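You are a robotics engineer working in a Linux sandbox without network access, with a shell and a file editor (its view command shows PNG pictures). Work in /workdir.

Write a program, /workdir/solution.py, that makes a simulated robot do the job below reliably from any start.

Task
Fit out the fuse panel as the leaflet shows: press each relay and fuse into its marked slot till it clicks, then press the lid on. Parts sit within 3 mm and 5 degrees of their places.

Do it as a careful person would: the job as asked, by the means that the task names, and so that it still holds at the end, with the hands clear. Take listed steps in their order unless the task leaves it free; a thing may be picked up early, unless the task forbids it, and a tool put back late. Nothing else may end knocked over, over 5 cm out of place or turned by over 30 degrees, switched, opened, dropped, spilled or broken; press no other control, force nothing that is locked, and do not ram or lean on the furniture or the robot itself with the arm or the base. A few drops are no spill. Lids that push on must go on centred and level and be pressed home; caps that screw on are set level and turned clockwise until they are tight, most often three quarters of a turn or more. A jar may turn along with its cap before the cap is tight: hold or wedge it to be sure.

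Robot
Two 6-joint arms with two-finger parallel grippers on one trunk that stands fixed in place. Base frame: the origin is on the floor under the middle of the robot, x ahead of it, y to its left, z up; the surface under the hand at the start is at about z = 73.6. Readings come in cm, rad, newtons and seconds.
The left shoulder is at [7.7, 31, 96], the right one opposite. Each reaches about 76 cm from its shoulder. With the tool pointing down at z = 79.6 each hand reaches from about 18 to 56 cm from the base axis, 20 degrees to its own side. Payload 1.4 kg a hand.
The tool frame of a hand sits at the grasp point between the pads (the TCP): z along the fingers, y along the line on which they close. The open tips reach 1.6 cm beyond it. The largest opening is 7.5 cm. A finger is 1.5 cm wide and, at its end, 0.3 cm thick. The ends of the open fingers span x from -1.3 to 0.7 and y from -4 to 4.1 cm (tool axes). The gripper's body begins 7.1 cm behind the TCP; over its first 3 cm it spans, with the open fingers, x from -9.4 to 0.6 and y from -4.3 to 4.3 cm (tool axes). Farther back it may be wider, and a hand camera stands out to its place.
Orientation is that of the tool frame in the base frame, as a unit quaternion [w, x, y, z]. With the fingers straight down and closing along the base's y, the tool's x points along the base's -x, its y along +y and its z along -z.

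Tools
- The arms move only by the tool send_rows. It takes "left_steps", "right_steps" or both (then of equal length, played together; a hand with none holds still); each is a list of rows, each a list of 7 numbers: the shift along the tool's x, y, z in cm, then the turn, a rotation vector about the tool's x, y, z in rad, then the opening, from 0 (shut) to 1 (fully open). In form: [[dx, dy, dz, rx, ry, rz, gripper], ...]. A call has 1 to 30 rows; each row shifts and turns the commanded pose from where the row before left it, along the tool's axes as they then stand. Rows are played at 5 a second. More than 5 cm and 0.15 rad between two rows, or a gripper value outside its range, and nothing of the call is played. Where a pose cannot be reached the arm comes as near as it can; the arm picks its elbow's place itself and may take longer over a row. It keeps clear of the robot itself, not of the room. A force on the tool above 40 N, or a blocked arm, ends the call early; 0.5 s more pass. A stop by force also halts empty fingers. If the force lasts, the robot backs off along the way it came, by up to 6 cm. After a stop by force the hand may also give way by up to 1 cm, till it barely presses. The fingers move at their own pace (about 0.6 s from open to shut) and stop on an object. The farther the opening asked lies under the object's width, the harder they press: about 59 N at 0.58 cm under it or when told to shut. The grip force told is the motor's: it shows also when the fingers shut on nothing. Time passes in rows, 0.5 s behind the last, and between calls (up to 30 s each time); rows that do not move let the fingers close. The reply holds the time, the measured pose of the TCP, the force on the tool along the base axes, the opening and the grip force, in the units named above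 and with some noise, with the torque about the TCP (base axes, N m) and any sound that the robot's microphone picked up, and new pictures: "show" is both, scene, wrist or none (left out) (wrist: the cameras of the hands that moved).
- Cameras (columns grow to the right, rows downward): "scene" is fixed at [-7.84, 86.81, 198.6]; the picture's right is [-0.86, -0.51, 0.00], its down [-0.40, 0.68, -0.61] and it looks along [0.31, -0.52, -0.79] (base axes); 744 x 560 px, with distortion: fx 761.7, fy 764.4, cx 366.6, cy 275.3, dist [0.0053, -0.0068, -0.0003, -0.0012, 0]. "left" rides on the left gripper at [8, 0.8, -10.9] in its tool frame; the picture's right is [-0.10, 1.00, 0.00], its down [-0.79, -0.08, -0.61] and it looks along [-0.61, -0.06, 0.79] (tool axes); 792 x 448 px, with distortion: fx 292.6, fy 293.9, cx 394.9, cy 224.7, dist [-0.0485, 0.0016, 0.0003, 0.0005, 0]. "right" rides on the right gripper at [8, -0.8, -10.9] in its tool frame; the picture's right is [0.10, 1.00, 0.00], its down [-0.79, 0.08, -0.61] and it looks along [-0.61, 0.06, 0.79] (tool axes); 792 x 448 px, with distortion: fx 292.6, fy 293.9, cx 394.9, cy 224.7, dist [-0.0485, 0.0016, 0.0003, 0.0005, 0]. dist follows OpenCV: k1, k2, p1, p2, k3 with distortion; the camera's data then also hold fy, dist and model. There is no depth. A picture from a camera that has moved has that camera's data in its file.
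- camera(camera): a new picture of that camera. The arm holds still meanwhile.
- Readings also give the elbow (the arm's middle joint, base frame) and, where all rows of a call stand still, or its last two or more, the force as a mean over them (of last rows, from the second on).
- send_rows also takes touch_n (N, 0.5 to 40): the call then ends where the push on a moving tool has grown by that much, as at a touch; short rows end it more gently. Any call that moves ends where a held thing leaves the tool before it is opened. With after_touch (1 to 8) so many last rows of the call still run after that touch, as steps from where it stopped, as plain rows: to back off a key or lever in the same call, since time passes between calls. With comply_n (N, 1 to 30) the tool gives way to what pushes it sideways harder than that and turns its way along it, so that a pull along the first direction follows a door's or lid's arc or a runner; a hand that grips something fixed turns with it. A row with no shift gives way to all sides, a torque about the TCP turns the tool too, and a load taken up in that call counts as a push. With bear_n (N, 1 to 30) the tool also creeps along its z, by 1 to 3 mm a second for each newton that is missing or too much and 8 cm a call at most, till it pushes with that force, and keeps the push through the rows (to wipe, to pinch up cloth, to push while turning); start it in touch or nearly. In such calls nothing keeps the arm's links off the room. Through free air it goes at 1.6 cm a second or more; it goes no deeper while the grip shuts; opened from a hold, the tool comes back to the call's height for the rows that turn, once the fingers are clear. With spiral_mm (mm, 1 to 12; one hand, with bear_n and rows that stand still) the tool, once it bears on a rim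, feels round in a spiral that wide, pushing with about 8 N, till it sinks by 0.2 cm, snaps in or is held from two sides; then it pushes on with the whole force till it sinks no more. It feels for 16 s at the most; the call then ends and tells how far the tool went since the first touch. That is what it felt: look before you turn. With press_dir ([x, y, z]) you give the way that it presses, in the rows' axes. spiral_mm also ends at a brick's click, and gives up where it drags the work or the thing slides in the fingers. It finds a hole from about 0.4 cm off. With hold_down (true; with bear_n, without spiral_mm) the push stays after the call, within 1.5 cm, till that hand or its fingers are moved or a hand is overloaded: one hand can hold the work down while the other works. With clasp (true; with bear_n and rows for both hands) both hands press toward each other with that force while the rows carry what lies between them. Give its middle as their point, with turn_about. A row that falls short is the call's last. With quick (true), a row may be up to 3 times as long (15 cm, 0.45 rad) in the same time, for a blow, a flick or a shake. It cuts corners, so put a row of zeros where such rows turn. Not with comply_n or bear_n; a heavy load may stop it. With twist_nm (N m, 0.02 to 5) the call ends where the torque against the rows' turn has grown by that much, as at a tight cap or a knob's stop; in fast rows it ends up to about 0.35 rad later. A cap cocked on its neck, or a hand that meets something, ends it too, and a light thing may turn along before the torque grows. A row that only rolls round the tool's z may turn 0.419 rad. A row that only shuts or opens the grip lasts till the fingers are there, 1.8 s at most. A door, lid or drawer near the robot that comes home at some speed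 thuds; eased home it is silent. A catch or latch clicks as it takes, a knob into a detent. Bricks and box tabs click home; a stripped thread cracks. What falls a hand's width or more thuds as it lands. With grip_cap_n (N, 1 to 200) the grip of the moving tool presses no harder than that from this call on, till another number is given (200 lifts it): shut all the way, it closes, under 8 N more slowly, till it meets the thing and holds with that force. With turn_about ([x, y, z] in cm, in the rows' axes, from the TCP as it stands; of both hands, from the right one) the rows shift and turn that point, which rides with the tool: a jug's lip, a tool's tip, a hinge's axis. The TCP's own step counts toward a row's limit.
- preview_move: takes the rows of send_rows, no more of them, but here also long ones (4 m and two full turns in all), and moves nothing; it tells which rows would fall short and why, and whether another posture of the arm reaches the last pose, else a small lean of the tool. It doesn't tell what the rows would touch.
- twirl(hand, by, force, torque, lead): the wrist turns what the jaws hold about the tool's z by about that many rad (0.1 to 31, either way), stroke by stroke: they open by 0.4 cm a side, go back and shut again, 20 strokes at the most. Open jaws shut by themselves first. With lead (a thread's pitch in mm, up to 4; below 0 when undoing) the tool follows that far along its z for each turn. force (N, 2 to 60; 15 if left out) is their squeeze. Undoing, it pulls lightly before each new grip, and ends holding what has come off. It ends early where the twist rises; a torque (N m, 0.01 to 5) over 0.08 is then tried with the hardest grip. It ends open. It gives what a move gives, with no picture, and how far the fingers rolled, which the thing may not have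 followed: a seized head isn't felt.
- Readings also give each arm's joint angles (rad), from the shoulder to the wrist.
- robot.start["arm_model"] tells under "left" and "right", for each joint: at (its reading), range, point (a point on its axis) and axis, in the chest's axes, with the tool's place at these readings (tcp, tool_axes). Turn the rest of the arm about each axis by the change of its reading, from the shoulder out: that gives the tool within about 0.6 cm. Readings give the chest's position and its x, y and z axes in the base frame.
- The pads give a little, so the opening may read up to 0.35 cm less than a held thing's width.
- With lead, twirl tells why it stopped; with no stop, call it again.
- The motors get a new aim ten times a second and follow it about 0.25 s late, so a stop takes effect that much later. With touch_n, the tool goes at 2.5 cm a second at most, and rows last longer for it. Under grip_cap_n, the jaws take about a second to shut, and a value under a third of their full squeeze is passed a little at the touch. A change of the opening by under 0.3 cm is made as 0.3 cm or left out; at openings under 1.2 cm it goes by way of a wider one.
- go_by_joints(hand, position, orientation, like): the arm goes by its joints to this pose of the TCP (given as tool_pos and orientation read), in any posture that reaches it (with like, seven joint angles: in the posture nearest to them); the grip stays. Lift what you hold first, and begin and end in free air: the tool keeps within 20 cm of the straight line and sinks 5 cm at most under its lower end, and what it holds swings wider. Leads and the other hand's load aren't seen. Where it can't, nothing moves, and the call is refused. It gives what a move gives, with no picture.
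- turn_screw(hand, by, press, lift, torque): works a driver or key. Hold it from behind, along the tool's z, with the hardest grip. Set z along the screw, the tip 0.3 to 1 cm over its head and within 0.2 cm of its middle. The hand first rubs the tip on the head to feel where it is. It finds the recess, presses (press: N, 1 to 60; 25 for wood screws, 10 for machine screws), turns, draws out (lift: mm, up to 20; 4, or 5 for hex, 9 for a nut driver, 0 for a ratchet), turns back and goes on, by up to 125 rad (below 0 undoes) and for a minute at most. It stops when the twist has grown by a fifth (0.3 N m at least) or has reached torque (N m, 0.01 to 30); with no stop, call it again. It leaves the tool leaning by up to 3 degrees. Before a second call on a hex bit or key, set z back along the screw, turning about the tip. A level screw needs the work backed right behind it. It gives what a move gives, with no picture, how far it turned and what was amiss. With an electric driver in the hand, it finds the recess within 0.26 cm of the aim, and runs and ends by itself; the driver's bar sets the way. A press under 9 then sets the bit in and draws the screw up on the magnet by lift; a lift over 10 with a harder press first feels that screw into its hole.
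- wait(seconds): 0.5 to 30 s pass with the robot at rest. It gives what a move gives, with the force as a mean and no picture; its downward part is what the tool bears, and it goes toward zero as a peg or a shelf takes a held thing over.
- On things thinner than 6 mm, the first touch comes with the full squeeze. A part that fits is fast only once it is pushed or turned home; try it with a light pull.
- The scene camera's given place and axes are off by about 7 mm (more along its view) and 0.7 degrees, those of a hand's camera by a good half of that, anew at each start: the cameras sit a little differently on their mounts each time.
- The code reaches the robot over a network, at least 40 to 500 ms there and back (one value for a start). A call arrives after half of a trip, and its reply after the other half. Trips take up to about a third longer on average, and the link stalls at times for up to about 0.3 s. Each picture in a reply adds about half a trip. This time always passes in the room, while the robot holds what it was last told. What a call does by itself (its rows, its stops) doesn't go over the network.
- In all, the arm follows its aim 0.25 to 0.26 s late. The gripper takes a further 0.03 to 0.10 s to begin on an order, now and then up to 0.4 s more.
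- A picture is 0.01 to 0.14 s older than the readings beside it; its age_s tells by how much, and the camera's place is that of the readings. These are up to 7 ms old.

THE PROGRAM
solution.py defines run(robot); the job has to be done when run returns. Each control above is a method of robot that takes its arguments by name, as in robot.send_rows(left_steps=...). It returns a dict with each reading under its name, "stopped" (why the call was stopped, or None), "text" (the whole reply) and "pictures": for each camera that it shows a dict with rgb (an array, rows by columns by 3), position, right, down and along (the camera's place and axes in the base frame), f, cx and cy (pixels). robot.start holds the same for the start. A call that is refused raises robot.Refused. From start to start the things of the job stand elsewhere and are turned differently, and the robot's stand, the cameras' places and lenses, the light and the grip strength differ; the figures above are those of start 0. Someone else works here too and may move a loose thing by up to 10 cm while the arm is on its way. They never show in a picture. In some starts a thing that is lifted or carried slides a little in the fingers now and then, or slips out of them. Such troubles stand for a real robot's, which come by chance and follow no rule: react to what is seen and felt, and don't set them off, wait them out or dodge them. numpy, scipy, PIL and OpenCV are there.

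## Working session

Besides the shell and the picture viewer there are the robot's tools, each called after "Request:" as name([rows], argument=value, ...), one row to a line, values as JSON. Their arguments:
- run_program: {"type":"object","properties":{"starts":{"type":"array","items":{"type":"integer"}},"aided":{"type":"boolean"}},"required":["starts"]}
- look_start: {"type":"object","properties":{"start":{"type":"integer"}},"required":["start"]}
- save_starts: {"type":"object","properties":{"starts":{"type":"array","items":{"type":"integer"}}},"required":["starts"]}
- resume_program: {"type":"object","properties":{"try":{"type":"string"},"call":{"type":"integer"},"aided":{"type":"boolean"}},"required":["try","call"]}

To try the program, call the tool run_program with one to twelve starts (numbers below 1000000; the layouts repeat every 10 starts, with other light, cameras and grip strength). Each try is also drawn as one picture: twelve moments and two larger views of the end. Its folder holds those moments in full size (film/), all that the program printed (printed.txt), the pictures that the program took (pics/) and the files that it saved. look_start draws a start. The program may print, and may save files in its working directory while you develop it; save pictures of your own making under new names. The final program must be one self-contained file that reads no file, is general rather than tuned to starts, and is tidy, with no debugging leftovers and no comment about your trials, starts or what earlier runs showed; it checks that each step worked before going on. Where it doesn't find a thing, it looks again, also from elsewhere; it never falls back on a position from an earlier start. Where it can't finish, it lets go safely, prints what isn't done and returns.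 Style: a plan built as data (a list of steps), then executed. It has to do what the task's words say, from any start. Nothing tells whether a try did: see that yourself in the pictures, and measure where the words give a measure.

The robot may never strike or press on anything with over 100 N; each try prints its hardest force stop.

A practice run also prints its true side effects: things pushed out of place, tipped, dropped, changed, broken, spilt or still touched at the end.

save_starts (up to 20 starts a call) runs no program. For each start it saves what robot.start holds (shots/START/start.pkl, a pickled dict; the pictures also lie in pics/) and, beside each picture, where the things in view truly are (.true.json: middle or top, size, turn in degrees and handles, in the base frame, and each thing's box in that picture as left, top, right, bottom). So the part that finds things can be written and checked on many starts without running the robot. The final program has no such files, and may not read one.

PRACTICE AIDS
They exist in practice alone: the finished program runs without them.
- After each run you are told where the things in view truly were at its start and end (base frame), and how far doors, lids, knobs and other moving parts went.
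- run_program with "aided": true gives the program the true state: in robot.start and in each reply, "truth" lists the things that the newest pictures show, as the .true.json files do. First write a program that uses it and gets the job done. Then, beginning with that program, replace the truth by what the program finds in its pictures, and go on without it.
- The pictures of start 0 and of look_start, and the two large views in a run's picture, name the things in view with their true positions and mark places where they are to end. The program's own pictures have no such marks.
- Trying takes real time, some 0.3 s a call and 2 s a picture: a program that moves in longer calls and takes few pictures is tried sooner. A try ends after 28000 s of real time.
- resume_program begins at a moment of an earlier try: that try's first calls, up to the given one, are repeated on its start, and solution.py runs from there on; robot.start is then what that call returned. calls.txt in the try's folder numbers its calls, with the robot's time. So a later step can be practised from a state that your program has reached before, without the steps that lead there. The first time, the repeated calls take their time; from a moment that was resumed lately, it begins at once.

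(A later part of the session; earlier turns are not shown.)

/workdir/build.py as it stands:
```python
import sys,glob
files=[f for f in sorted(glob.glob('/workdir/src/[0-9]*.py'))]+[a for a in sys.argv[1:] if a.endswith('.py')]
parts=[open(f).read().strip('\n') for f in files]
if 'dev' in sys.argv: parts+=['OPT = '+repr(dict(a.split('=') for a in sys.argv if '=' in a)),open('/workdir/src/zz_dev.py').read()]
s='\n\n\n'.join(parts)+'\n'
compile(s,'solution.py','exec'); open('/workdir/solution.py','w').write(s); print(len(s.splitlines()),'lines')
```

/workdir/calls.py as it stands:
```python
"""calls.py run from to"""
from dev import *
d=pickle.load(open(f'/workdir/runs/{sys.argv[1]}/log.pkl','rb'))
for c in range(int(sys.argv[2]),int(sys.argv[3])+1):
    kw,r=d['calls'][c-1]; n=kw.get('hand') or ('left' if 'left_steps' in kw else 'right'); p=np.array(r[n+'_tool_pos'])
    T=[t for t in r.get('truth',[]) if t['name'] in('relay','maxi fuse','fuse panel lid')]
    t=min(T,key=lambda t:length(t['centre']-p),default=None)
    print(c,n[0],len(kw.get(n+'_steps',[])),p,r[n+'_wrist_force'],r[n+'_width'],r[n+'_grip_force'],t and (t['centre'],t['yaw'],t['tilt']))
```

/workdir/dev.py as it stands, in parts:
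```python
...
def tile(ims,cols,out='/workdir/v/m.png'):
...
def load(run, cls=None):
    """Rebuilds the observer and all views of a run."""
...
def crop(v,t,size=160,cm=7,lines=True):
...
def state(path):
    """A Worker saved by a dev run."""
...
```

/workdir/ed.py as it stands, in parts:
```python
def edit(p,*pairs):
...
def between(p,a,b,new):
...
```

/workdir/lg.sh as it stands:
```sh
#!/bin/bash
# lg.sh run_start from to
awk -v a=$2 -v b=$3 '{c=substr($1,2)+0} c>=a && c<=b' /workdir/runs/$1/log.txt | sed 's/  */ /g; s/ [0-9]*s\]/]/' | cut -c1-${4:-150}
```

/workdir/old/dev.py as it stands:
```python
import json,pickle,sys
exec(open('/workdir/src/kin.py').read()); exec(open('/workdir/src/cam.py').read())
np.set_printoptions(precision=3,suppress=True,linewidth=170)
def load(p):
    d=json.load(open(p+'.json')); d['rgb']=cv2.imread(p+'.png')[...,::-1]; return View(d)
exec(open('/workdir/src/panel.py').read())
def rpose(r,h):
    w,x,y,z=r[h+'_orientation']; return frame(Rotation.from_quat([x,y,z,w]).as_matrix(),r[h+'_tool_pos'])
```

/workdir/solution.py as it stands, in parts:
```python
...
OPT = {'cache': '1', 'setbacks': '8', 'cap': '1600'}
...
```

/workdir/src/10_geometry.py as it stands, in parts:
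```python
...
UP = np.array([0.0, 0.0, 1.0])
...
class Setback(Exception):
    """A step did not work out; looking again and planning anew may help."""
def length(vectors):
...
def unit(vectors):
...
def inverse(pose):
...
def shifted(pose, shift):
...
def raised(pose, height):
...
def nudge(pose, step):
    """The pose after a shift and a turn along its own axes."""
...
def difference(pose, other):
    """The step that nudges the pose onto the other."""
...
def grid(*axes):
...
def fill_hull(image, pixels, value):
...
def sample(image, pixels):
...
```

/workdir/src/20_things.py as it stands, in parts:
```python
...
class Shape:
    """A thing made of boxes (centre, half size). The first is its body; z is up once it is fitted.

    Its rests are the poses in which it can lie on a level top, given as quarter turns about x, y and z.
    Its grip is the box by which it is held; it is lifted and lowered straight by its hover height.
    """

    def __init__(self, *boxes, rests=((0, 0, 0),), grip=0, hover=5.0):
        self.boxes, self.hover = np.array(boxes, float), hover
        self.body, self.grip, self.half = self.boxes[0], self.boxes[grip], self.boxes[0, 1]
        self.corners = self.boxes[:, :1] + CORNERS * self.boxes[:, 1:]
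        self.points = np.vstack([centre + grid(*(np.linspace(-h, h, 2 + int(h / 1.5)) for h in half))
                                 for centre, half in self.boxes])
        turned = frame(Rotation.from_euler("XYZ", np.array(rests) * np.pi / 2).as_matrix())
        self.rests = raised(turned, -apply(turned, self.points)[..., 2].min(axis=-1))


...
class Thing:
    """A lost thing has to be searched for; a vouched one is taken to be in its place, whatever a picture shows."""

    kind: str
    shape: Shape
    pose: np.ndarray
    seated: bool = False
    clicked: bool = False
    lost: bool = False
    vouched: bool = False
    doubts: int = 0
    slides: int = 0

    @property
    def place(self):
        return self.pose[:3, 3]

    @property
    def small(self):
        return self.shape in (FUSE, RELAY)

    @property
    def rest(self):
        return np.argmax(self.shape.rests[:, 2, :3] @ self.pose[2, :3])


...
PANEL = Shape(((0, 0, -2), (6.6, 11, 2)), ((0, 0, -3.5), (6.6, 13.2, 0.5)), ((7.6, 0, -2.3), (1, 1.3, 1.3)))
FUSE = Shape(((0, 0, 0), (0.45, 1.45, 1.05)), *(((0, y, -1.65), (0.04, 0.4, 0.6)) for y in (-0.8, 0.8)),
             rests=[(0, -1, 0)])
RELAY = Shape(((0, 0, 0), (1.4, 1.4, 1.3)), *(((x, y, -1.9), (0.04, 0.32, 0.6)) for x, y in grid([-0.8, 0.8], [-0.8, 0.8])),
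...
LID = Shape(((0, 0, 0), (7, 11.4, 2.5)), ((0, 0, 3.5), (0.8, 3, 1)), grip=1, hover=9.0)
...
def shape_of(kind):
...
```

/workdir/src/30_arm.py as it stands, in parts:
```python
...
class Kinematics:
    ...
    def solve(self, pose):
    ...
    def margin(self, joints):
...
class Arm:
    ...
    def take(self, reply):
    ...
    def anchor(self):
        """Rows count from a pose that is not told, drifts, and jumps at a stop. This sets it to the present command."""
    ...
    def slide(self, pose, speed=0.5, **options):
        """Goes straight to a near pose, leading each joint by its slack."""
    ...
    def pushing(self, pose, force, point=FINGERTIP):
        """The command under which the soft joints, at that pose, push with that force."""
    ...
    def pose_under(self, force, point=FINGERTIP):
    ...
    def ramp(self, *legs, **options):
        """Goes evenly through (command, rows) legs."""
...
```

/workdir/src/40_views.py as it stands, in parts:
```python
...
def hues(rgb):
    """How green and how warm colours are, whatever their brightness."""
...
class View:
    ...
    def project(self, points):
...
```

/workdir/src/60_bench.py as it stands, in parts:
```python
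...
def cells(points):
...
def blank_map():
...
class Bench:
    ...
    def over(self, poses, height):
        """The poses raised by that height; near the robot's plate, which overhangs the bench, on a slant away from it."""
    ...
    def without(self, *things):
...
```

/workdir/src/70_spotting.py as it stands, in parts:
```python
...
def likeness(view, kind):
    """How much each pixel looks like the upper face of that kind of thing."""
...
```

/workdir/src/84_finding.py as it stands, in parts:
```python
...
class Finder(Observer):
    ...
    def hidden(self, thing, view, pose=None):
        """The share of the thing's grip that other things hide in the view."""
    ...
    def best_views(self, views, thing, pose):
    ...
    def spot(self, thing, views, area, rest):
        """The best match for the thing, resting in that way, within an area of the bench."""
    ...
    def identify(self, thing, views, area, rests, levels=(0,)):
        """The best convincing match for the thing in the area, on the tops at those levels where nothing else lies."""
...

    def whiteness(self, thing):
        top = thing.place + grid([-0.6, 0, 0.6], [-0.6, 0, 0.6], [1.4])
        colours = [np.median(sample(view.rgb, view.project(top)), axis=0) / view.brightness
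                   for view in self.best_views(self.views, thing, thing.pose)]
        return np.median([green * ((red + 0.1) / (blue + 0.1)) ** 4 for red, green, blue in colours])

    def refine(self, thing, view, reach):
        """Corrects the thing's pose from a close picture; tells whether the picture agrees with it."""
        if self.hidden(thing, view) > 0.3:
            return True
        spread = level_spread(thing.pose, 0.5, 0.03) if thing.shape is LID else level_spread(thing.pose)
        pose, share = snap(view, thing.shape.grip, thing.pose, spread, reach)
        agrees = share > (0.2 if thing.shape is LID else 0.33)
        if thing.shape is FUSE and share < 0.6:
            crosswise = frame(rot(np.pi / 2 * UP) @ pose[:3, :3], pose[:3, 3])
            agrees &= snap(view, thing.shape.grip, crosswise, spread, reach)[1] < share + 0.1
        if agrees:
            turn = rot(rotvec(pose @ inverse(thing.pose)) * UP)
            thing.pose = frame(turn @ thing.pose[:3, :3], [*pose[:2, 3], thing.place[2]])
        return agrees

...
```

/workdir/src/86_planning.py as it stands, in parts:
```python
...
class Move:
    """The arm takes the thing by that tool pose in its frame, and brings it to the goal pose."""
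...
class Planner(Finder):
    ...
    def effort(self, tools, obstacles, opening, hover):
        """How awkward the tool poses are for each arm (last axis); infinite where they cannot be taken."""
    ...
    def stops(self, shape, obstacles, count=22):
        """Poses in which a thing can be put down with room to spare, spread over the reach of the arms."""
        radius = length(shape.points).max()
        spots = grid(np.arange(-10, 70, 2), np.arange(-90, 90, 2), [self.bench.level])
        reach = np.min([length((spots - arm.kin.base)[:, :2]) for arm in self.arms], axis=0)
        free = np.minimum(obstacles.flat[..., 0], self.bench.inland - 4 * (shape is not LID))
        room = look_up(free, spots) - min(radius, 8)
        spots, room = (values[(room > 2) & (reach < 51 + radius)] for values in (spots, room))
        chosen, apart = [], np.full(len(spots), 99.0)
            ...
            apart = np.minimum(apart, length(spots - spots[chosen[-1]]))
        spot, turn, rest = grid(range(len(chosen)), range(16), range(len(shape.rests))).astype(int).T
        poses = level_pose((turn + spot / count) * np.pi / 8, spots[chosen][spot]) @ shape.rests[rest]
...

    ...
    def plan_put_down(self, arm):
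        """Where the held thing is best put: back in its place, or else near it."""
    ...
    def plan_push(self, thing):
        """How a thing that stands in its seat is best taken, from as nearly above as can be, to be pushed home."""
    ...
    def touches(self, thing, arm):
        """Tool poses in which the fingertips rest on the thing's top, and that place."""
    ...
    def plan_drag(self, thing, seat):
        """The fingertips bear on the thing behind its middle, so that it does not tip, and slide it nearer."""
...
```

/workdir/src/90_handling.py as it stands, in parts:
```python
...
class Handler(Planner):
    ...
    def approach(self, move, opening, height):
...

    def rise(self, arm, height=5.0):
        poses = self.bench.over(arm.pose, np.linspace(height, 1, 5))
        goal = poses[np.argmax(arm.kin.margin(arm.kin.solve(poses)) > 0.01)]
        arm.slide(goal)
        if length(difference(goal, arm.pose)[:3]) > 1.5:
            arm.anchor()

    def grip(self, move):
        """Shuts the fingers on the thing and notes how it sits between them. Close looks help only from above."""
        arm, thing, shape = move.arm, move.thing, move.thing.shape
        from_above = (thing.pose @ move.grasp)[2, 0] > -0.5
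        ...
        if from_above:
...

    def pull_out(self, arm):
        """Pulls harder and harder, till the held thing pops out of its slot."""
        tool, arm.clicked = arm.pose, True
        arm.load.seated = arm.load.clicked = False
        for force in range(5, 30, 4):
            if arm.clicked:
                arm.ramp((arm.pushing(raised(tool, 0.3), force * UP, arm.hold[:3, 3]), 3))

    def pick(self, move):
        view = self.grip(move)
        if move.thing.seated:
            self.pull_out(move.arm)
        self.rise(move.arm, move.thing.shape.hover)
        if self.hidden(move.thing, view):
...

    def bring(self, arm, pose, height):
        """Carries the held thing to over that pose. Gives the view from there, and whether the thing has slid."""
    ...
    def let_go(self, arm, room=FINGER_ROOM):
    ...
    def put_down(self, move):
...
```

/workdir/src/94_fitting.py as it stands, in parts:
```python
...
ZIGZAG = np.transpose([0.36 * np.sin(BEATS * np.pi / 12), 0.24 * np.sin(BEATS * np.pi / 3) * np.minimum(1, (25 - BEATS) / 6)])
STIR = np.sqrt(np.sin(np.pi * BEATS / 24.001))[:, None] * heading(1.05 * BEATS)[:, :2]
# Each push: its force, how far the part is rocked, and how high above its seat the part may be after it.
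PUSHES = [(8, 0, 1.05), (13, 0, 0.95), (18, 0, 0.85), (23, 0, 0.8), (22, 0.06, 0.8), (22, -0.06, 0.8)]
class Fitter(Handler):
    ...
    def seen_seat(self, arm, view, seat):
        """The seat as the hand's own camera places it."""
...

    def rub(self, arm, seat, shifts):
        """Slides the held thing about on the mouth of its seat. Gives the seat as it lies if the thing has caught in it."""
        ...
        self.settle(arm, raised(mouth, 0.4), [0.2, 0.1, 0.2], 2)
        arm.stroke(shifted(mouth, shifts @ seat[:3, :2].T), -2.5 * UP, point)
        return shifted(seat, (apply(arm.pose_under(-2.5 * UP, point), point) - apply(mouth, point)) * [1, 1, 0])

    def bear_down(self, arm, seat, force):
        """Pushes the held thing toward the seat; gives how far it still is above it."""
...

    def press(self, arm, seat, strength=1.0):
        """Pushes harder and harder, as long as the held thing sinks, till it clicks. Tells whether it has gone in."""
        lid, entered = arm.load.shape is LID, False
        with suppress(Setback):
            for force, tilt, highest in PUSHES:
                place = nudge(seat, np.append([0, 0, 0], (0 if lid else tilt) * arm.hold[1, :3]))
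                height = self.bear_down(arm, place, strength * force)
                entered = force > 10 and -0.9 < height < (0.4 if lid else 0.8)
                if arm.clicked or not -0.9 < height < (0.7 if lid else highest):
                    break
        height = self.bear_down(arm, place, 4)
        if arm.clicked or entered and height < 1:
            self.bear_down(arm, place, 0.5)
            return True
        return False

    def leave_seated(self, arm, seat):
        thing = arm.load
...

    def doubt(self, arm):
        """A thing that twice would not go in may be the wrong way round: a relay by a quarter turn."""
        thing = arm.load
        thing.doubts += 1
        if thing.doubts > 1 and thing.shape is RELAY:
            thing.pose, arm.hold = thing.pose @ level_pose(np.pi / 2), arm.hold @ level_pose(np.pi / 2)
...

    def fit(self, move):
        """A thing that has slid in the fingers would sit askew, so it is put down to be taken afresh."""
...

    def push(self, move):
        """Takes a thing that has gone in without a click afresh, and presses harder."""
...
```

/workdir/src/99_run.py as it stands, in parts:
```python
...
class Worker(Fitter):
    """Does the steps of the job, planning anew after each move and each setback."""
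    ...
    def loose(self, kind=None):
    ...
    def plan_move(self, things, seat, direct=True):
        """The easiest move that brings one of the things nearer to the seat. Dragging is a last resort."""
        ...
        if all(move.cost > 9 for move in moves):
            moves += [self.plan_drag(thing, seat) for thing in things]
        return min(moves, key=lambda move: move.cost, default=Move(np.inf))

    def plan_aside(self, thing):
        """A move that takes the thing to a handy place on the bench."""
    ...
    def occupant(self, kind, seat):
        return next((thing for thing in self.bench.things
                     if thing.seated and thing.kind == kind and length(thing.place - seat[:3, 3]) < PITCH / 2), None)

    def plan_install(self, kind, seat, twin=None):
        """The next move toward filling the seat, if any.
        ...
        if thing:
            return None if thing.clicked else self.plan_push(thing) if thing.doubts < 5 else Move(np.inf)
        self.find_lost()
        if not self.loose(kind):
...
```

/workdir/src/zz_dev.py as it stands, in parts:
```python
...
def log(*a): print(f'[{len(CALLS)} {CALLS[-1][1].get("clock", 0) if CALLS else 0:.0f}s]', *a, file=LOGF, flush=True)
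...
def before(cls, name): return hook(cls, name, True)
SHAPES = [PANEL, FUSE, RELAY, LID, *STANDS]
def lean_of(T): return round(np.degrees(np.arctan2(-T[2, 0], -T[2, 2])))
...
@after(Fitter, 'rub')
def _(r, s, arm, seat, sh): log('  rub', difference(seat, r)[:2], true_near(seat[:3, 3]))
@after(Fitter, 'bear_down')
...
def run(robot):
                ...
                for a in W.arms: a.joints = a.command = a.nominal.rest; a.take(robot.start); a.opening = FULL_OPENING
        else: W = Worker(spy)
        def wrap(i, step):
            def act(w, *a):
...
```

View /workdir/v/m.png

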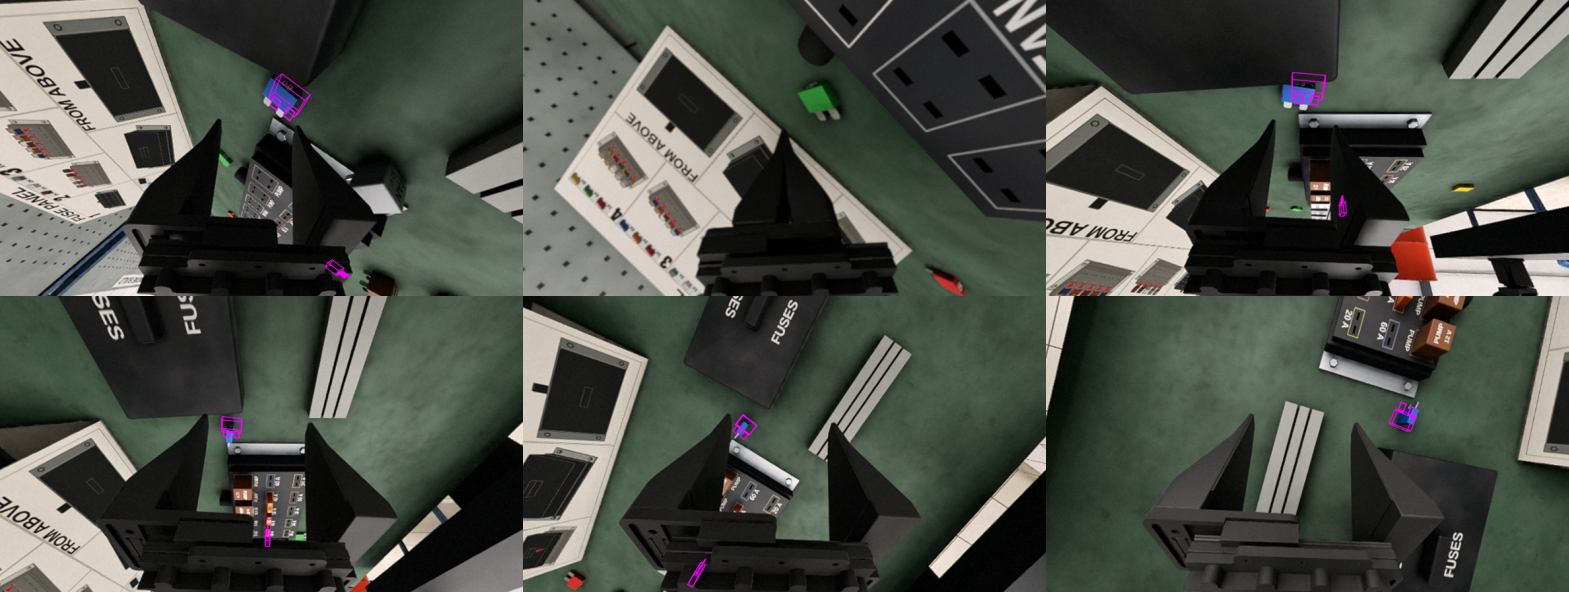

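```bash
cd /workdir && ./lg.sh 025_start25 72 215 150 | grep -v "settled\|bear 4"; python3 calls.py 025_start25 109 117
```

```text
[73] snap 73 [-0.02 0. 0.23 0.04 -1.09 -0.03] 0.60
[73] STEP 5 fit FAN into slot 1 of row 1
[73] MOVE carry FAN right 3.7 lean 12 12 X [36.53 -6. 75.58] [30. -6. 75.58] rest 0
[75] snap 74 [-0.04 0.01 -0.12 0.08 0.12 -0.01] 0.78
[76] snap 76 [ 0.01 0.01 0.07 -0.05 0.17 -0.02] 0.67
[78] snap 78 held [ 0.04 0.01 0. 0.01 0.03 -0.01] 0.40
[79] picked 2.71 [ 0.04 -0.02 0.11 0.35 0.03 -0.01]
[85] MOVE fit FAN left 1.7 lean 48 -42 X [29.82 -6.08 75.58] [55.5 4.06 79.48] rest 0
[88] snap 87 [-0.03 0.02 0.26 -0.06 -0.67 -0.03] 0.62
[93] picked 2.71 [-0. -0.1 -0.02 -0.05 0. -0. ]
[95] seat [ 0.03 -0. -0.03 0.12 -0.04 0.03]
[97] rub [-0.04 0.16] ([54.7, 4.8, 79.5], 89.0, 3)
[98] bear 8.0 1.17 [ 0.03 -0.19 0.84 -0.46 -0.29 0.02] [1.0, 0.9, 9.3] ([54.7, 4.8, 79.3], 89.0, 4)
[102] rub [-0.1 0.08] ([54.7, 4.7, 79.2], 89.0, 4)
[103] bear 8.0 1.03 [ 0.1 -0.13 0.7 -0.65 -0.38 0.02] [-6.9, 0.1, 9.5] ([54.7, 4.7, 79.2], 89.0, 4)
[104] bear 13.0 1.01 [ 0.21 -0.16 0.52 -0.98 -0.93 0.02] [-6.9, 1.7, 15.1] ([54.7, 4.7, 79.2], 89.0, 4)
[108] rub [-0.12 0.06] ([54.7, 4.7, 79.1], 89.0, 4)
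[109] bear 8.0 0.93 [ 0.12 -0.14 0.61 -0.85 -0.34 -0.01] [1.5, 0.6, 8.4] ([54.7, 4.7, 79.1], 89.0, 4)
[110] bear 13.0 1.03 [ 0.21 -0.06 0.54 -1. -0.88 -0.11] [-1.3, -0.2, 12.5] ([54.7, 4.7, 79.1], 89.0, 4)
[111] SETBACK the FAN does not go in
[113] MOVE put_down FAN left 0.2 lean 48 48 X [29.77 -5.82 75.58] [29.77 -5.82 75.58] rest 0
[114] !! stopped in row 11 (left hand): the held thing left the tool; the commanded pose is now the measured one ['stopped in row 11 (left hand): the 
[115] SETBACK the left arm stopped: stopped in row 11 (left hand): the held thing left the tool; the commanded pose is now the measured one
[123] spot FAN [0.49 0.84 0.08] [51.78 7.84 75.58] 0
[123] spot FAN [0.44 0.83 0.08] [48.54 8. 75.58] 0
[123] spot FAN [0.49 0.81 0.16] [45.35 7.92 75.58] 0
[123] spot FAN [0.49 0.75 0.05] [51.78 7.84 75.58] 1
[123] spot FAN [0.44 0.68 0.02] [48.63 7.98 75.58] 1
[123] spot FAN [0.49 0.7 0.05] [45.35 7.93 75.58] 1
[123] spot FAN [0.45 0.68 0. ] [53. 7.98 75.48] 2
[123] spot FAN [0.43 0.59 0. ] [49.9 7.59 75.48] 2
[123] spot FAN [0.44 0.61 0. ] [46.47 7.98 75.48] 2
[123] spot FAN [0.45 0.58 0. ] [51.44 7.58 76.68] 3
[123] spot FAN [0.44 0.63 0. ] [ 45.75 -16.74 76.68] 3
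[123] spot FAN [0.51 0.66 0. ] [ 48.87 -16.46 76.68] 3
[133] spot FAN [0.6 1.08 0.08] [ 29.69 -64.94 75.58] 0
[133] spot FAN [0.64 1.04 0.09] [ 26.65 -64.81 75.58] 0
[133] spot FAN [0.66 1.09 0.09] [ 23.91 -64.71 75.58] 0
[133] spot FAN [0.6 1.01 0. ] [ 29.67 -64.94 75.58] 1
[133] spot FAN [0.62 0.96 0.01] [ 26.65 -64.81 75.58] 1
[133] spot FAN [0.66 0.94 0. ] [ 23.91 -64.71 75.58] 1
[133] spot FAN [0.63 0.94 0. ] [15.41 47.09 75.48] 2
[133] spot FAN [0.61 1.05 0. ] [ 29.72 -65.14 75.48] 2
[133] spot FAN [0.68 1.02 0. ] [ 26.78 -65.02 75.48] 2
[133] spot FAN [0.56 0.9 0. ] [ 10.67 -49.99 76.68] 3
[133] spot FAN [0.55 0.86 0. ] [ 10.56 -52.84 76.68] 3
[133] spot FAN [0.55 0.68 0. ] [ 29.97 -65.48 76.68] 3
[133] spot FAN [0.56 0.89 0.01] [ 43.06 -25.88 77.38] 0
[133] spot FAN [0.54 0.85 0.14] [53.56 34.66 77.38] 0
[133] spot FAN [0.55 0.78 0.11] [53.64 31.68 77.38] 0
[133] spot FAN [0.56 0.87 0.04] [ 43.06 -25.88 77.38] 1
[133] spot FAN [0.54 0.78 0.06] [53.55 34.66 77.38] 1
[133] spot FAN [0.55 0.68 0. ] [53.63 31.68 77.38] 1
[133] spot FAN [0.53 0.86 0. ] [ 43.07 -25.91 77.28] 2
[133] spot FAN [0.54 0.87 0. ] [ 42.95 -28.87 77.28] 2
[133] spot FAN [0.52 0.81 0. ] [53.56 34.49 77.28] 2
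[133] spot FAN [0.59 0.79 0. ] [53.23 34.61 78.48] 3
[133] spot FAN [0.57 0.79 0. ] [49.65 34.78 78.48] 3
[133] spot FAN [0.52 0.67 0. ] [46.74 34.83 78.48] 3
[133] spot FAN [0.82 1.52 0. ] [55.63 3.74 79.58] 0
[133] spot FAN [0.82 1.43 0.03] [55.63 3.74 79.58] 1
[133] spot FAN [0.77 1.53 0. ] [55.7 3.78 79.48] 2
[133] spot FAN [0.77 1.37 0. ] [55.19 3.77 80.68] 3
[133] spot FAN [0.36 0.52 0.12] [ 50.19 -35.31 80.58] 0
[133] spot FAN [0.36 0.51 0.04] [ 50.03 -35.24 80.58] 1
[133] spot FAN [0.33 0.43 0. ] [ 50.53 -35.1 80.48] 2
[133] spot FAN [0.32 0.32 0. ] [ 50.1 -35.49 81.68] 3
[133] MOVE carry FAN left 4.6 lean 48 48 X [55.63 3.74 79.58] [36. 32. 75.58] rest 0
[135] snap 134 [-0.31 -0.02 -1.19 0.09 -4.73 -0. ] 0.69
[140] picked 2.76 [ 0. 0.04 -0. -0.25 0. -0. ]
[142] SLID [ 0.08 -0.04 0.06] [2.29]
[146] MOVE fit FAN left 1.7 lean -37 53 X [36.12 31.67 75.58] [55.5 4.06 79.48] rest 0
[148] snap 147 [ 0.1 -0. 0.09 0. 1.01 -0. ] 0.33
[149] snap 149 [ 0.01 -0.01 0.28 0. 2.12 -0. ] 0.42
[151] snap 151 held [ 0.11 -0. -0.02 0. 0.06 0.01] 0.11
[152] picked 2.71 [ 0.11 -0.08 0.03 0.04 0.06 0.01]
[154] SLID [0.19 0. 0.13] [-4.58]
[161] MOVE fit FAN left 1.6 lean -37 53 X [35.86 31.94 75.58] [55.5 4.06 79.48] rest 0
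[163] snap 162 [-0.1 -0. 0.26 -0. -0.94 -0. ] 0.31
[163] SETBACK the FAN is not where it was
[168] spot FAN [0.68 1.2 0.04] [35.07 32.55 75.58] 0
[168] spot FAN [0.68 1.16 0. ] [35.07 32.55 75.58] 1
[168] spot FAN [0.67 1.15 0. ] [35.1 32.51 75.48] 2
[168] spot FAN [0.85 1.82 0. ] [35.17 32.73 76.68] 3
[168] MOVE fit FAN left 1.3 lean 48 48 [35.17 32.73 76.68] [55.5 4.06 79.48] rest 3
[170] snap 169 [-0. -0.09 -0.02 -0.01 0.12 -0.07] 0.85
[175] picked 2.71 [-0.07 0. -0.08 -0. -0.01 -0. ]
[177] seat [ 0.01 0.03 -0.05 0.04 -0.03 -0.14]
[180] rub [ 0. -0.03] ([54.7, 4.8, 79.9], 179.0, 1)
[181] bear 8.0 1.39 [ 0.22 0.02 1.02 -0.2 -0.31 -0.28] [-0.5, -0.2, 11.2] ([54.7, 4.8, 79.9], 178.0, 1)
[185] rub [ 0.05 -0.05] ([54.7, 4.9, 79.9], 179.0, 1)
[186] bear 8.0 1.39 [ 0.16 0.01 1.02 -0.12 -0.57 -0.16] [-6.1, 2.7, 12.4] ([54.7, 4.9, 79.9], 179.0, 1)
[190] rub [ 0.17 -0.11] ([54.5, 4.8, 79.9], 179.0, 0)
[191] bear 8.0 1.35 [ 0.17 0.01 0.99 -0.39 -0.54 -0.24] [-7.0, 4.2, 12.0] ([54.5, 4.8, 79.9], 179.0, 0)
[192] SETBACK the FAN does not go in
[193] MOVE put_down FAN left 0.2 lean 48 48 X [35.26 32.76 76.68] [36. 32. 76.68] rest 3
[195] SLID [ 0.21 -0.04 0.14] [1.15]
[199] MOVE fit FAN left 1.5 lean 34 34 [35.73 32.04 76.68] [55.5 4.06 79.48] rest 3
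[201] snap 200 [ 0.06 0.04 -0. 0.01 0.11 0.19] 0.75
[206] picked 2.71 [ 0.06 -0. -0.06 -0. -0. -0. ]
[208] seat [ 0.01 0.03 -0.05 0.07 -0.05 -0.13]
[211] rub [ 0.01 -0.07] ([54.7, 4.9, 79.6], 89.0, 1)
[212] bear 8.0 0.88 [ 0.18 -0.01 0.59 -0.1 -0.68 -0.08] [0.1, -0.2, 8.4] ([54.7, 4.9, 79.4], 89.0, 0)
[213] bear 13.0 0.81 [ 0.38 0.01 0.36 -0.31 -0.92 -0.17] [2.5, -1.8, 13.7] ([54.7, 4.9, 79.2], 89.0, 1)
[214] !! None ['heard: snap']
[214] bear 18.0 0.48 [ 0.58 -0.09 -0.26 -0.57 -1.43 -0.28] [2.4, -1.2, 16.6] ([54.7, 4.9, 78.8], 89.0, 0)
109 l 3 [54.73  5.18 80.34] [1.5, 0.6, 8.4] 2.69 53.2 ([54.7, 4.7, 79.1], 89.0, 4)
110 l 3 [54.59  4.99 80.29] [-1.3, -0.2, 12.5] 2.69 52.8 ([54.7, 4.7, 79.1], 89.0, 4)
111 l 3 [54.76  5.02 80.4 ] [-8.3, 1.7, 6.4] 2.69 53.6 ([54.7, 4.8, 79.1], 89.0, 3)
112 l 8 [54.82  5.06 80.9 ] [15.9, -6.8, -16.4] 2.71 52.7 ([54.7, 4.7, 79.1], 89.0, 6)
113 l 0 [54.81  5.06 80.83] [9.2, -5.0, -11.8] 2.69 52.8 ([54.7, 4.7, 79.1], 89.0, 6)
114 l 28 [44.5  -2.21 83.15] [-2.0, 0.0, 0.0] 0.0 41.2 ([37.9, 1.1, 74.4], -68.0, 90)
115 l 0 [44.53 -2.26 83.14] [0.0, -0.4, 0.5] 0.0 40.5 ([37.9, 1.1, 74.4], -68.0, 90)
116 l 1 [44.53 -2.26 83.14] [-0.3, 0.1, -0.5] 0.0 40.8 ([37.9, 1.1, 74.4], -68.0, 90)
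117 l 6 [44.52 -2.23 88.03] [-2.3, 0.7, -1.2] 0.0 40.9 ([54.7, 4.7, 79.1], 89.0, 6)
```

```bash
cd /workdir && cat pale.py; cat ed.py; cat t4.py
```

```text
"""collects crops + samples of pale relays from survey views"""
from dev import *
from multiprocessing import Pool
cv2.setNumThreads(1)
def f(run):
    try: W=surveyed(run)
    except Exception as e: return []
    T=[t for t in W.o.d['start'].get('truth',[]) if t['name']=='relay']
    for c in W.o.d['calls'][:30]:
        if len(T)<5: T=[t for t in c[1].get('truth',[]) if t['name']=='relay']
    if len(T)<5: return []
    out=[]
    for t in W.bench.things:
        if t.kind in('FAN','MAIN'):
            k=np.argmin([length(np.array(x['centre'])-t.place) for x in T]); vs=[]
            for v in W.best_views(W.views,t,t.pose):
                top=t.place+grid([-.6,0,.6],[-.6,0,.6],[1.4]); ring=t.place+3.5*heading(np.arange(24)*np.pi/12)-1.4*UP
                ring=np.vstack([ring,t.place+5*heading(np.arange(24)*np.pi/12)-1.4*UP]); px=sample(v.rgb,v.project(ring)); b=benchness(px[None])[0]>.9
                vs.append(dict(top=np.median(sample(v.rgb,v.project(top)),0),glob=v.brightness,ring=px[b,1],im=crop(v,t,64,9,False),d=(v.pose-t.pose)[:3,3],arm=v.arm.name))
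            out.append(dict(run=run,main=k==2,said=t.kind,w=W.whiteness(t),views=vs))
    return out
if __name__=='__main__':
    runs={f.split('start')[1].split('/')[0]:f.split('/')[1] for f in sorted(glob.glob('runs/0[12]*/state4_*.pkl')) if int(f.split('_')[-1][:-4])>0 and f[5:8]>='019'}
    with Pool(2) as p: R=[r for r in p.map(f,runs.values(),1) if r]
    pickle.dump(R,open('v/pale.pkl','wb'))
    for r in R: print(r[0]['run'][9:],sorted((bool(x['main']),round(float(x['w']),2)) for x in r),end=' | ')
def edit(p,*pairs):
    p='/workdir/src/'+p; s=open(p).read()
    for a,b in pairs:
        assert s.count(a)==1,(p,a,s.count(a)); s=s.replace(a,b)
    open(p,'w').write(s)
def between(p,a,b,new):
    p='/workdir/src/'+p; s=open(p).read()
    assert s.count(a)==1,(p,a,s.count(a)); i=s.index(a); j=s.index(b,i+1) if b else len(s)
    open(p,'w').write(s[:i]+new+s[j:])
"""t4.py [starts]: dry run of the planner from cached states"""
from synth import *
from multiprocessing import Pool
cv2.setNumThreads(1)
def lean(T): return round(np.degrees(np.arctan2(-T[2,0],-T[2,2])))
def f(S):
    o=synth(int(S[1:])) if S[0]=='s' else state(f'cache/{S}.pkl'); o.choose_parking(); t0=time.time(); out=[]; n=[0]
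    lost=[t.kind for t in o.bench.things if t.lost]
    for t in o.bench.things: t.lost=False
    def make(m):
        s=f'{m.action[0]}{m.arm.name[0]}'; n[0]+=1
        if m.cost>(4 if m.action=='fit' else 7) or m.thing.shape is LID: s+=f'({lean(m.thing.pose@m.grasp)},{lean(m.goal@m.grasp)}|{m.cost:.0f})'
        if m.action=='drag': s+=f'[{min(length((m.thing.place-a.kin.base)[:2]) for a in o.arms):.0f} d{length(m.goal[:3,3]-m.thing.place):.0f} r{abs((m.goal@m.grasp)[2,1]):.1f}]'
        m.thing.pose=m.goal; m.thing.seated=m.thing.clicked=m.action=='fit'
        if len(s)>2: out.append(f'{k}:'+s)
    o.make=make; o.search=lambda t:None
    for k,s in list(enumerate(PLAN))[4:21]:
        try: s.action(o,*s.arguments)
        except Setback as e: out.append(f'{k}:FAIL')
    print(S,f'{time.time()-t0:.0f}s',len(o.bench.things),lost,n[0],'moves',' '.join(out),flush=True)
with Pool(2) as p: p.map(f,sys.argv[1:] or sorted((f[6:-4] for f in glob.glob('cache/*.pkl')),key=lambda s:(s[-1],s)),1)
```

```bash
cd /workdir && cat > /tmp/a.py <<'E'
from dev import *
R=pickle.load(open('v/pale.pkl','rb'))
def stat(x,mode,p):
    vals=[];w=[]
    for v in x['views']:
        r,g,b=v['top'].astype(float); ref=np.percentile(v['ring'],70) if mode=='ring' and len(v['ring'])>5 else v['glob']
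        if g<1.1*ref or abs(hues(v['top'])[0])>.08 or (mode=='ring' and len(v['ring'])<=5): continue
        vals.append(np.log(g/ref*((r+.1)/(b+.1))**p)); w.append(v['d'][2]**2/length(v['d'])**2*(1 if g<250 else .2))
    return np.average(vals,weights=w) if vals else np.nan
for mode in ('glob','ring'):
  for p in (0,2,4):
    out=[]
    for r in R:
        m=[stat(x,mode,p) for x in r if x['main']]; f=[stat(x,mode,p) for x in r if not x['main']]
        if len(m)==1: out.append((round(float(m[0]-np.max(f)),2),r[0]['run'][9:]))
    out.sort(); print(mode,p,out[:6],'median',np.median([o[0] for o in out]),'sd',np.std([o[0] for o in out]).round(2))
E
python3 - < /tmp/a.py
```

```text
glob 0 [(0.14, '11'), (0.18, '16'), (0.18, '21'), (0.19, '79'), (0.22, '2'), (0.24, '3')] median 0.3 sd 0.07
glob 2 [(0.14, '79'), (0.22, '21'), (0.24, '11'), (0.3, '0'), (0.31, '83'), (0.36, '2')] median 0.405 sd 0.12
glob 4 [(0.09, '79'), (0.27, '21'), (0.34, '0'), (0.34, '11'), (0.34, '83'), (0.45, '30')] median 0.525 sd 0.18
ring 0 [(0.07, '18'), (0.08, '6'), (0.09, '38'), (0.15, '0'), (0.15, '83'), (0.18, '12')] median 0.29000000000000004 sd 0.12
ring 2 [(0.17, '18'), (0.19, '0'), (0.19, '83'), (0.2, '6'), (0.25, '30'), (0.27, '38')] median 0.43 sd 0.16
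ring 4 [(0.22, '79'), (0.22, '83'), (0.23, '0'), (0.27, '18'), (0.32, '30'), (0.33, '6')] median 0.53 sd 0.22
```

```bash
cd /workdir && cp -r src old/src_ctx8 && cat > /tmp/a.py <<'E'
from ed import *
edit('20_things.py',
('''    Its rests are the poses in which it can lie on a level top, given as quarter turns about x, y and z.
''','''    Its rests are the poses in which it can lie or stand on a level top, given as quarter turns about x, y and z.
'''),
('''    doubts: int = 0
    slides: int = 0
''','''    doubts: int = 0
    slides: int = 0
    pushes: int = 0
'''),
('''    def rest(self):
        return np.argmax(self.shape.rests[:, 2, :3] @ self.pose[2, :3])
''','''    def on_edge(self):
        return self.shape is FUSE and abs(self.pose[2, 0]) < 0.5
'''),
('rests=[(0, -1, 0)])','rests=[(0, -1, 0), (1, 0, 0), (0, 2, 0)])'))
edit('zz_dev.py',("SHAPES = [PANEL","Thing.rest = property(lambda s: np.argmax(s.shape.rests[:, 2, :3] @ s.pose[2, :3]))\nSHAPES = [PANEL"),
("def _(r, s, arm, seat, sh): log('  rub'","def _(r, s, arm, seat, *sh): log('  rub'"))
between('84_finding.py','    def whiteness(','    def refine(','''    def whiteness(self, thing):
        """The main relay is lighter and a little warmer than the fans' relays."""
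        top, values, weights = thing.place + grid([-0.6, 0, 0.6], [-0.6, 0, 0.6], [1.4]), [0.0], [1e-6]
        for view in self.best_views(self.views, thing, thing.pose):
            red, green, blue = np.median(sample(view.rgb, view.project(top)), axis=0) + 1
            shown = np.median(sample(likeness(view, thing.kind) * view.clear, view.project(top)))
            values.append(np.log(green * red / blue / view.brightness))
            weights.append((shown * unit(view.pose[:3, 3] - thing.place)[2]) ** 2)
        return np.average(values, weights=weights)

''')
edit('84_finding.py',('''        if self.hidden(thing, view) > 0.3:
            return True
''','''        if self.hidden(thing, view) > 0.3:
            return False
'''),('tells whether the picture agrees with it.','tells whether the picture shows it there.'))
edit('86_planning.py',('range(16), range(len(shape.rests)))','range(16), range(1 if shape is FUSE else len(shape.rests)))'))
open('/workdir/src/86_planning.py','a').write('''
    def plan_topple(self, thing):
        """A fuse that stands on edge is laid flat by a stroke of the fingertips across its top."""
        moves = []
        for (side, arm), way in product(enumerate(self.arms), np.outer([-2, 2], thing.pose[:3, 0])):
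            tools = shifted(self.touches(thing, arm)[0], -way - 0.8 * UP)
            costs = self.effort(tools, self.bench.without(), 0.9, 3) + self.effort(shifted(tools, 1.7 * way), self.bench.without(thing), 0.9, 3)
            costs = costs[:, side] + np.abs(tools[:, 2, 1]) + np.abs(tools[:, :3, 0] @ way)
            moves.append(Move(costs.min(), "topple", thing, arm, inverse(thing.pose) @ tools[costs.argmin()], shifted(thing.pose, 1.7 * way)))
        return min(moves, key=lambda move: move.cost)
''')
between('90_handling.py','    def rise(','    def grip(','''    def rise(self, arm, height=5.0):
        """Lifts the hand as far as it can reach, up to that height. Tells whether it has come free."""
        poses = self.bench.over(arm.pose, np.linspace(height, 1, 5))
        goal = poses[np.argmax(arm.kin.margin(arm.kin.solve(poses)) > 0.01)]
        arm.slide(goal)
        if length(difference(goal, arm.pose)[:3]) > 1.5:
            arm.anchor()
        return length(difference(goal, arm.pose)[:3]) < 2.5

''')
between('90_handling.py','    def pull_out(','    def pick(','''    def pull_out(self, arm):
        """Pulls harder and harder, till the held thing comes out of its seat."""
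        thing, tool, point = arm.load, arm.pose, arm.hold[:3, 3]
        thing.seated = False
        for force in range(3, 30, 3):
            arm.ramp((arm.pushing(raised(tool, 0.3), force * UP, point), 3))
            if (arm.pose_under(force * UP, point) - tool)[2, 3] > 1:
                return
        thing.seated = True
        self.let_go(arm, 0.6)
        raise Setback(f"the {thing.kind} is stuck")

''')
open('/workdir/src/90_handling.py','a').write('''
    def topple(self, move):
        self.approach(move, 0.0, 3)
        move.thing.lost = True
        for pose in move.thing.pose, move.goal:
            move.arm.slide(pose @ move.grasp, 0.2)
        self.rise(move.arm)
''')
edit('94_fitting.py',
('''# Each push:''','''# Each rub: its shifts, and the side force for each cm of them that makes the soft joints follow against friction.
PART_RUBS = [(ZIGZAG, (1, 5)), (-ZIGZAG, (2.5, 6)), (0.35 * STIR, 4), (1.5 * ZIGZAG, (1, 5))]
LID_RUBS = [(0.5 * STIR, 0), (0.8 * STIR, 1), (1.1 * STIR, 1)]
# Each push:'''),
('def rub(self, arm, seat, shifts):','def rub(self, arm, seat, shifts, firmness):'),
('shifts @ seat[:3, :2].T), -2.5 * UP, point)','shifts @ seat[:3, :2].T), (shifts * firmness) @ seat[:3, :2].T - 2.5 * UP, point)'))
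between('94_fitting.py','    def press(','    def leave_seated(','''    def press(self, arm, seat, strength=1.0):
        """Pushes harder and harder, as long as the held thing sinks, till it clicks. Tells whether it has gone in."""
        lid, heights = arm.load.shape is LID, []
        with suppress(Setback):
            for force, tilt, highest in PUSHES:
                place = nudge(seat, np.append([0, 0, 0], (0 if lid else tilt) * arm.hold[1, :3]))
                heights.append(self.bear_down(arm, place, strength * force))
                if arm.clicked or not -0.9 < heights[-1] < (0.7 if lid else highest):
                    break
        heights.append(self.bear_down(arm, place, 4))
        entered = heights[-1] < 1 and (arm.clicked or -0.9 < min(heights[-2:]) < (0.4 if lid else 0.8))
        if entered:
            self.bear_down(arm, place, 0.5)
        return entered

''')
between('94_fitting.py','    def fit(','    def push(','''    def insert(self, arm, goal, view):
        """Feels the held thing into its seat and presses it. Tells whether it has gone in; then it is left there."""
        lid = arm.load.shape is LID
        seat = goal if lid else self.seen_seat(arm, view, goal)
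        arm.clicked, arm.load.pushes, entered = False, 0, False
        try:
            entered = any(self.press(arm, self.rub(arm, seat, *rub)) for rub in (LID_RUBS if lid else PART_RUBS))
            if not entered and not self.rise(arm):
                entered = self.bear_down(arm, seat, 0.5) < 1.5
        finally:
            if entered or arm.clicked:
                self.leave_seated(arm, goal)
        return not arm.load

    def fit(self, move):
        """A thing that has slid in the fingers would sit askew, so it is put down to be taken afresh."""
        arm, thing, from_slot = move.arm, move.thing, move.thing.seated
        self.pick(move)
        view, has_slid = self.bring(arm, move.goal, thing.shape.hover)
        thing.slides += has_slid
        if has_slid and thing.slides < 5 and not from_slot:
            self.put_down(self.plan_put_down(arm))
        elif not self.insert(arm, move.goal, view):
            if from_slot:
                self.insert(arm, thing.pose, self.bring(arm, thing.pose, thing.shape.hover)[0])
            else:
                self.doubt(arm)
            raise Setback(f"the {thing.kind} does not go in")

''')
edit('94_fitting.py',('''        thing.doubts += 1
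        seat = raised''','''        thing.pushes += 1
        seat = raised'''))
edit('99_run.py',
('moves += [self.plan_drag(thing, seat) for thing in things]','moves += [self.plan_topple(thing) if thing.on_edge else self.plan_drag(thing, seat) for thing in things if not thing.seated]'),
('''            return None if thing.clicked else self.plan_push(thing) if thing.doubts < 5 else Move(np.inf)
''','''            return None if thing.clicked else self.plan_push(thing) if thing.pushes < 2 else self.plan_rejection(thing)
'''),
('''    def plan_install(''','''    def plan_rejection(self, thing):
        """A thing that will not click is taken out again. A pale relay may have been mistaken for the other kind."""
        thing.pushes = 0
        for other in self.loose():
            if {thing.kind, other.kind} == {"FAN", "MAIN"}:
                thing.kind, other.kind = other.kind, thing.kind
                break
        return self.plan_aside(thing)

    def plan_install('''),
('if thing.seated and thing.kind == kind and length','if thing.seated and thing.shape is shape_of(kind) and length'))
E
python3 - < /tmp/a.py
cat > /tmp/a.py <<'E'
from dev import *
Thing.rest = property(lambda s: np.argmax(s.shape.rests[:, 2, :3] @ s.pose[2, :3]))
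W=state('runs/025_start22/state14_383.pkl'); o=load('025_start22'); o.arms=W.arms
t=[t for t in W.loose('60 A')][0]
V=[view(o,r,False) for r in o.d['views'] if 392<=r['call']<=394]
around=t.place*[1,1,0]+grid([-12,12],[-12,12],[0]); near=fill_hull(blank_map(),cells(around),1)>0
ims=[]
for r in FUSE.rests:
    m=W.spot(t,V,near&(W.bench.heights([x for x in W.bench.things if x is not t])==0),r); print(m.colour,m.overall,m.clarity,m.pose[:3,3],m.pose[:3,2])
    ims+=[crop(v,Thing('',FUSE,m.pose)) for v in V]
tile(ims,9)
m=W.identify(t,V,near,FUSE.rests); t.pose=m.pose; print(t.rest)
m=W.plan_move([t],W.seat(1,4)); print(m.action,m.cost,m.arm.name,(t.pose@m.grasp))
E
python3 - < /tmp/a.py
```

```text
0.5395197868347168 0.806351720637542 0.0016354200604236056 [ 58.36 -16.75  74.7 ] [-0.98  0.19  0.  ]
0.7788692712783813 1.9651735935433732 0.2325969421799634 [ 57.67 -17.43  75.7 ] [-0.13 -0.99  0.  ]
0.6908024549484253 1.4438578083568805 2.7755575615628914e-17 [ 57.93 -16.95  75.3 ] [ 0. -0. -1.]
1
topple 1.2394450611556462 right [[ -0.31  -0.92   0.24  59.64]
 [ -0.73   0.39   0.56 -18.02]
 [ -0.61   0.    -0.8   78.05]
 [  0.     0.     0.     1.  ]]
```

View /workdir/v/m.png

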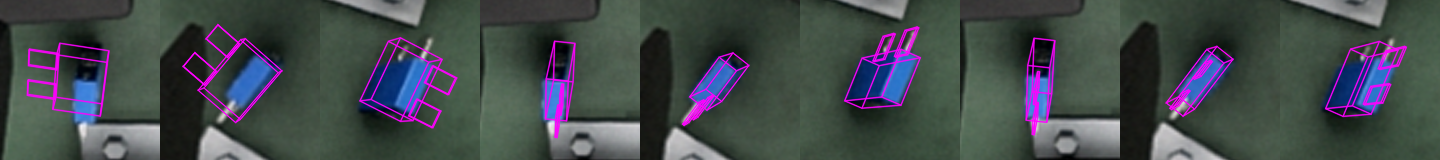

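```bash
cd /workdir && cat > /tmp/a.py <<'E'
from ed import *
edit('zz_dev.py',('''        else: W = Worker(spy)
''','''            if OPT.get('fresh'):
                for a in W.arms: a.take(robot.start); a.command = a.joints; a.opening = min(a.width, 7.5); a.anchor()
        else: W = Worker(spy)
'''))
E
python3 - < /tmp/a.py; python3 build.py dev state=/workdir/runs/025_start22/state14_383.pkl fresh=1 "steps=[14]"
```

```text
2199 lines
```

Request:
resume_program(try="025_start22", call=391, aided=true)

```text
start 22: the program ran to its end; ended at 1247 s after 63 calls; force stops 0; side effects: none; picture: runs/027_start22/film.png
truly, at the start (base frame, cm): relay middle [30.0, -20.1, 75.5], turned -12.0 degrees; relay middle [48.4, -12.9, 75.8], turned -88.0 degrees; relay middle [31.3, -29.7, 75.5], turned -85.0 degrees; relay middle [35.7, 3.1, 75.5], turned 49.0 degrees; relay middle [32.3, -3.8, 75.5], turned -63.0 degrees; maxi fuse middle [67.2, -4.5, 74.5], turned -4.0 degrees; maxi fuse middle [54.7, 18.9, 74.5], turned 167.0 degrees; maxi fuse middle [70.7, 31.7, 74.5], turned -97.0 degrees; maxi fuse middle [61.2, 27.0, 74.5], turned 154.0 degrees; maxi fuse middle [37.7, 11.1, 74.5], turned 102.0 degrees; maxi fuse middle [26.7, 9.8, 74.5], turned 3.0 degrees; maxi fuse middle [63.4, 13.6, 74.5], turned -16.0 degrees; maxi fuse middle [41.0, 19.0, 74.5], turned 96.0 degrees; maxi fuse middle [61.0, 21.6, 74.5], turned 175.0 degrees; maxi fuse middle [27.0, 43.6, 74.5], turned -27.0 degrees; fuse panel lid middle [64.0, -30.3, 77.6], turned 96.0 degrees
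truly, at the end (base frame, cm): relay middle [55.4, 10.9, 78.9], turned 92.0 degrees; relay middle [55.5, 6.5, 78.9], turned 92.0 degrees; relay middle [55.6, 2.1, 78.9], turned -88.0 degrees; relay middle [55.9, -6.7, 78.9], turned 92.0 degrees; relay middle [55.8, -2.3, 79.0], turned -88.0 degrees; maxi fuse middle [51.5, -6.9, 78.6], turned 92.0 degrees; maxi fuse middle [51.4, -2.4, 78.6], turned 92.0 degrees; maxi fuse middle [70.7, 31.7, 74.5], turned -97.0 degrees; maxi fuse middle [51.1, 6.3, 78.6], turned 92.0 degrees; maxi fuse middle [51.0, 10.8, 78.6], turned 92.0 degrees; maxi fuse middle [26.7, 9.8, 74.5], turned 3.0 degrees; maxi fuse middle [61.2, 30.9, 74.5], turned -41.0 degrees; maxi fuse middle [41.0, 19.0, 74.5], turned 96.0 degrees; maxi fuse middle [51.2, 1.9, 78.6], turned 92.0 degrees; maxi fuse middle [27.0, 43.6, 74.5], turned -27.0 degrees; fuse panel lid middle [64.0, -30.3, 77.6], turned 96.0 degrees
```

```bash
cd /workdir && ls runs | tail -2; python3 brief.py 027; grep "MOVE\|spot" runs/027_*/log.txt | sed 's/  */ /g'
```

```text
026_start79
027_start22
== 22: |14 cR [4 60 A is not where it was] tR [11 60 A is not where it was] tR cR [26 60 A is not where it was] cR fR~* END 1247s real 150 cpu 12 MB 302
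[2 1081s] MOVE carry 60 A right 4.0 lean 22 22 [ 57.69 -17.76 74.7 ] [ 30. -20. 74.7] rest 0
[9 1100s] spot 60 A [0.55 0.91 0. ] [ 58.36 -16.67 74.7 ] 0
[9 1100s] spot 60 A [0.77 1.93 0.21] [ 57.7 -17.39 75.7 ] 1
[9 1100s] spot 60 A [0.68 1.45 0. ] [ 57.96 -16.92 75.3 ] 2
[9 1100s] MOVE topple 60 A right 1.2 lean 37 37 X [ 57.7 -17.39 75.7 ] [ 54.33 -16.97 75.7 ] rest 1
[16 1123s] spot 60 A [0.52 0.7 0.02] [ 58.26 -16.7 74.7 ] 0
[16 1123s] spot 60 A [0.79 2.03 0.26] [ 57.64 -17.36 75.7 ] 1
[16 1123s] spot 60 A [0.65 1.04 0. ] [ 57.75 -17.26 75.3 ] 2
[16 1123s] MOVE topple 60 A right 1.5 lean 37 37 X [ 57.64 -17.36 75.7 ] [ 54.27 -16.86 75.7 ] rest 1
[24 1148s] spot 60 A [0.85 2.06 0.46] [ 55.89 -17.22 74.7 ] 0
[24 1148s] spot 60 A [0.45 0.82 0.07] [ 53.5 -16.4 75.7] 1
[24 1148s] spot 60 A [0.42 0.79 0.14] [ 55.44 -18.79 75.7 ] 1
[24 1148s] spot 60 A [0.38 0.81 0.12] [ 54.83 -16.82 75.7 ] 1
[24 1148s] spot 60 A [0.51 0.89 0. ] [ 55.11 -17.37 75.3 ] 2
[24 1148s] spot 60 A [0.44 0.85 0. ] [ 54.94 -16.31 75.3 ] 2
[24 1148s] spot 60 A [0.41 0.72 0. ] [ 55.62 -18.59 75.3 ] 2
[24 1148s] MOVE carry 60 A right 3.9 lean 29 29 [ 55.89 -17.22 74.7 ] [ 30. -20. 74.7] rest 0
[31 1171s] spot 60 A [0.89 2.45 0.55] [ 56.03 -17.13 74.7 ] 0
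[31 1171s] spot 60 A [0.47 0.73 0.01] [ 55.41 -17.04 75.7 ] 1
[31 1171s] spot 60 A [0.4 0.81 0. ] [ 55.99 -18.06 75.7 ] 1
[31 1171s] spot 60 A [0.4 0.9 0.1] [ 55.13 -16. 75.7 ] 1
[31 1171s] spot 60 A [0.57 0.96 0. ] [ 55.78 -17.07 75.3 ] 2
[31 1171s] spot 60 A [0.48 0.81 0. ] [ 55.92 -18.1 75.3 ] 2
[31 1171s] spot 60 A [0.39 0.81 0. ] [ 55.55 -16. 75.3 ] 2
[31 1171s] MOVE carry 60 A right 4.9 lean 12 12 [ 56.03 -17.13 74.7 ] [ 30. -20. 74.7] rest 0
[44 1201s] MOVE fit 60 A right 1.1 lean -37 53 [ 29.7 -19.99 74.7 ] [51.56 -9.08 79.3 ] rest 0
```

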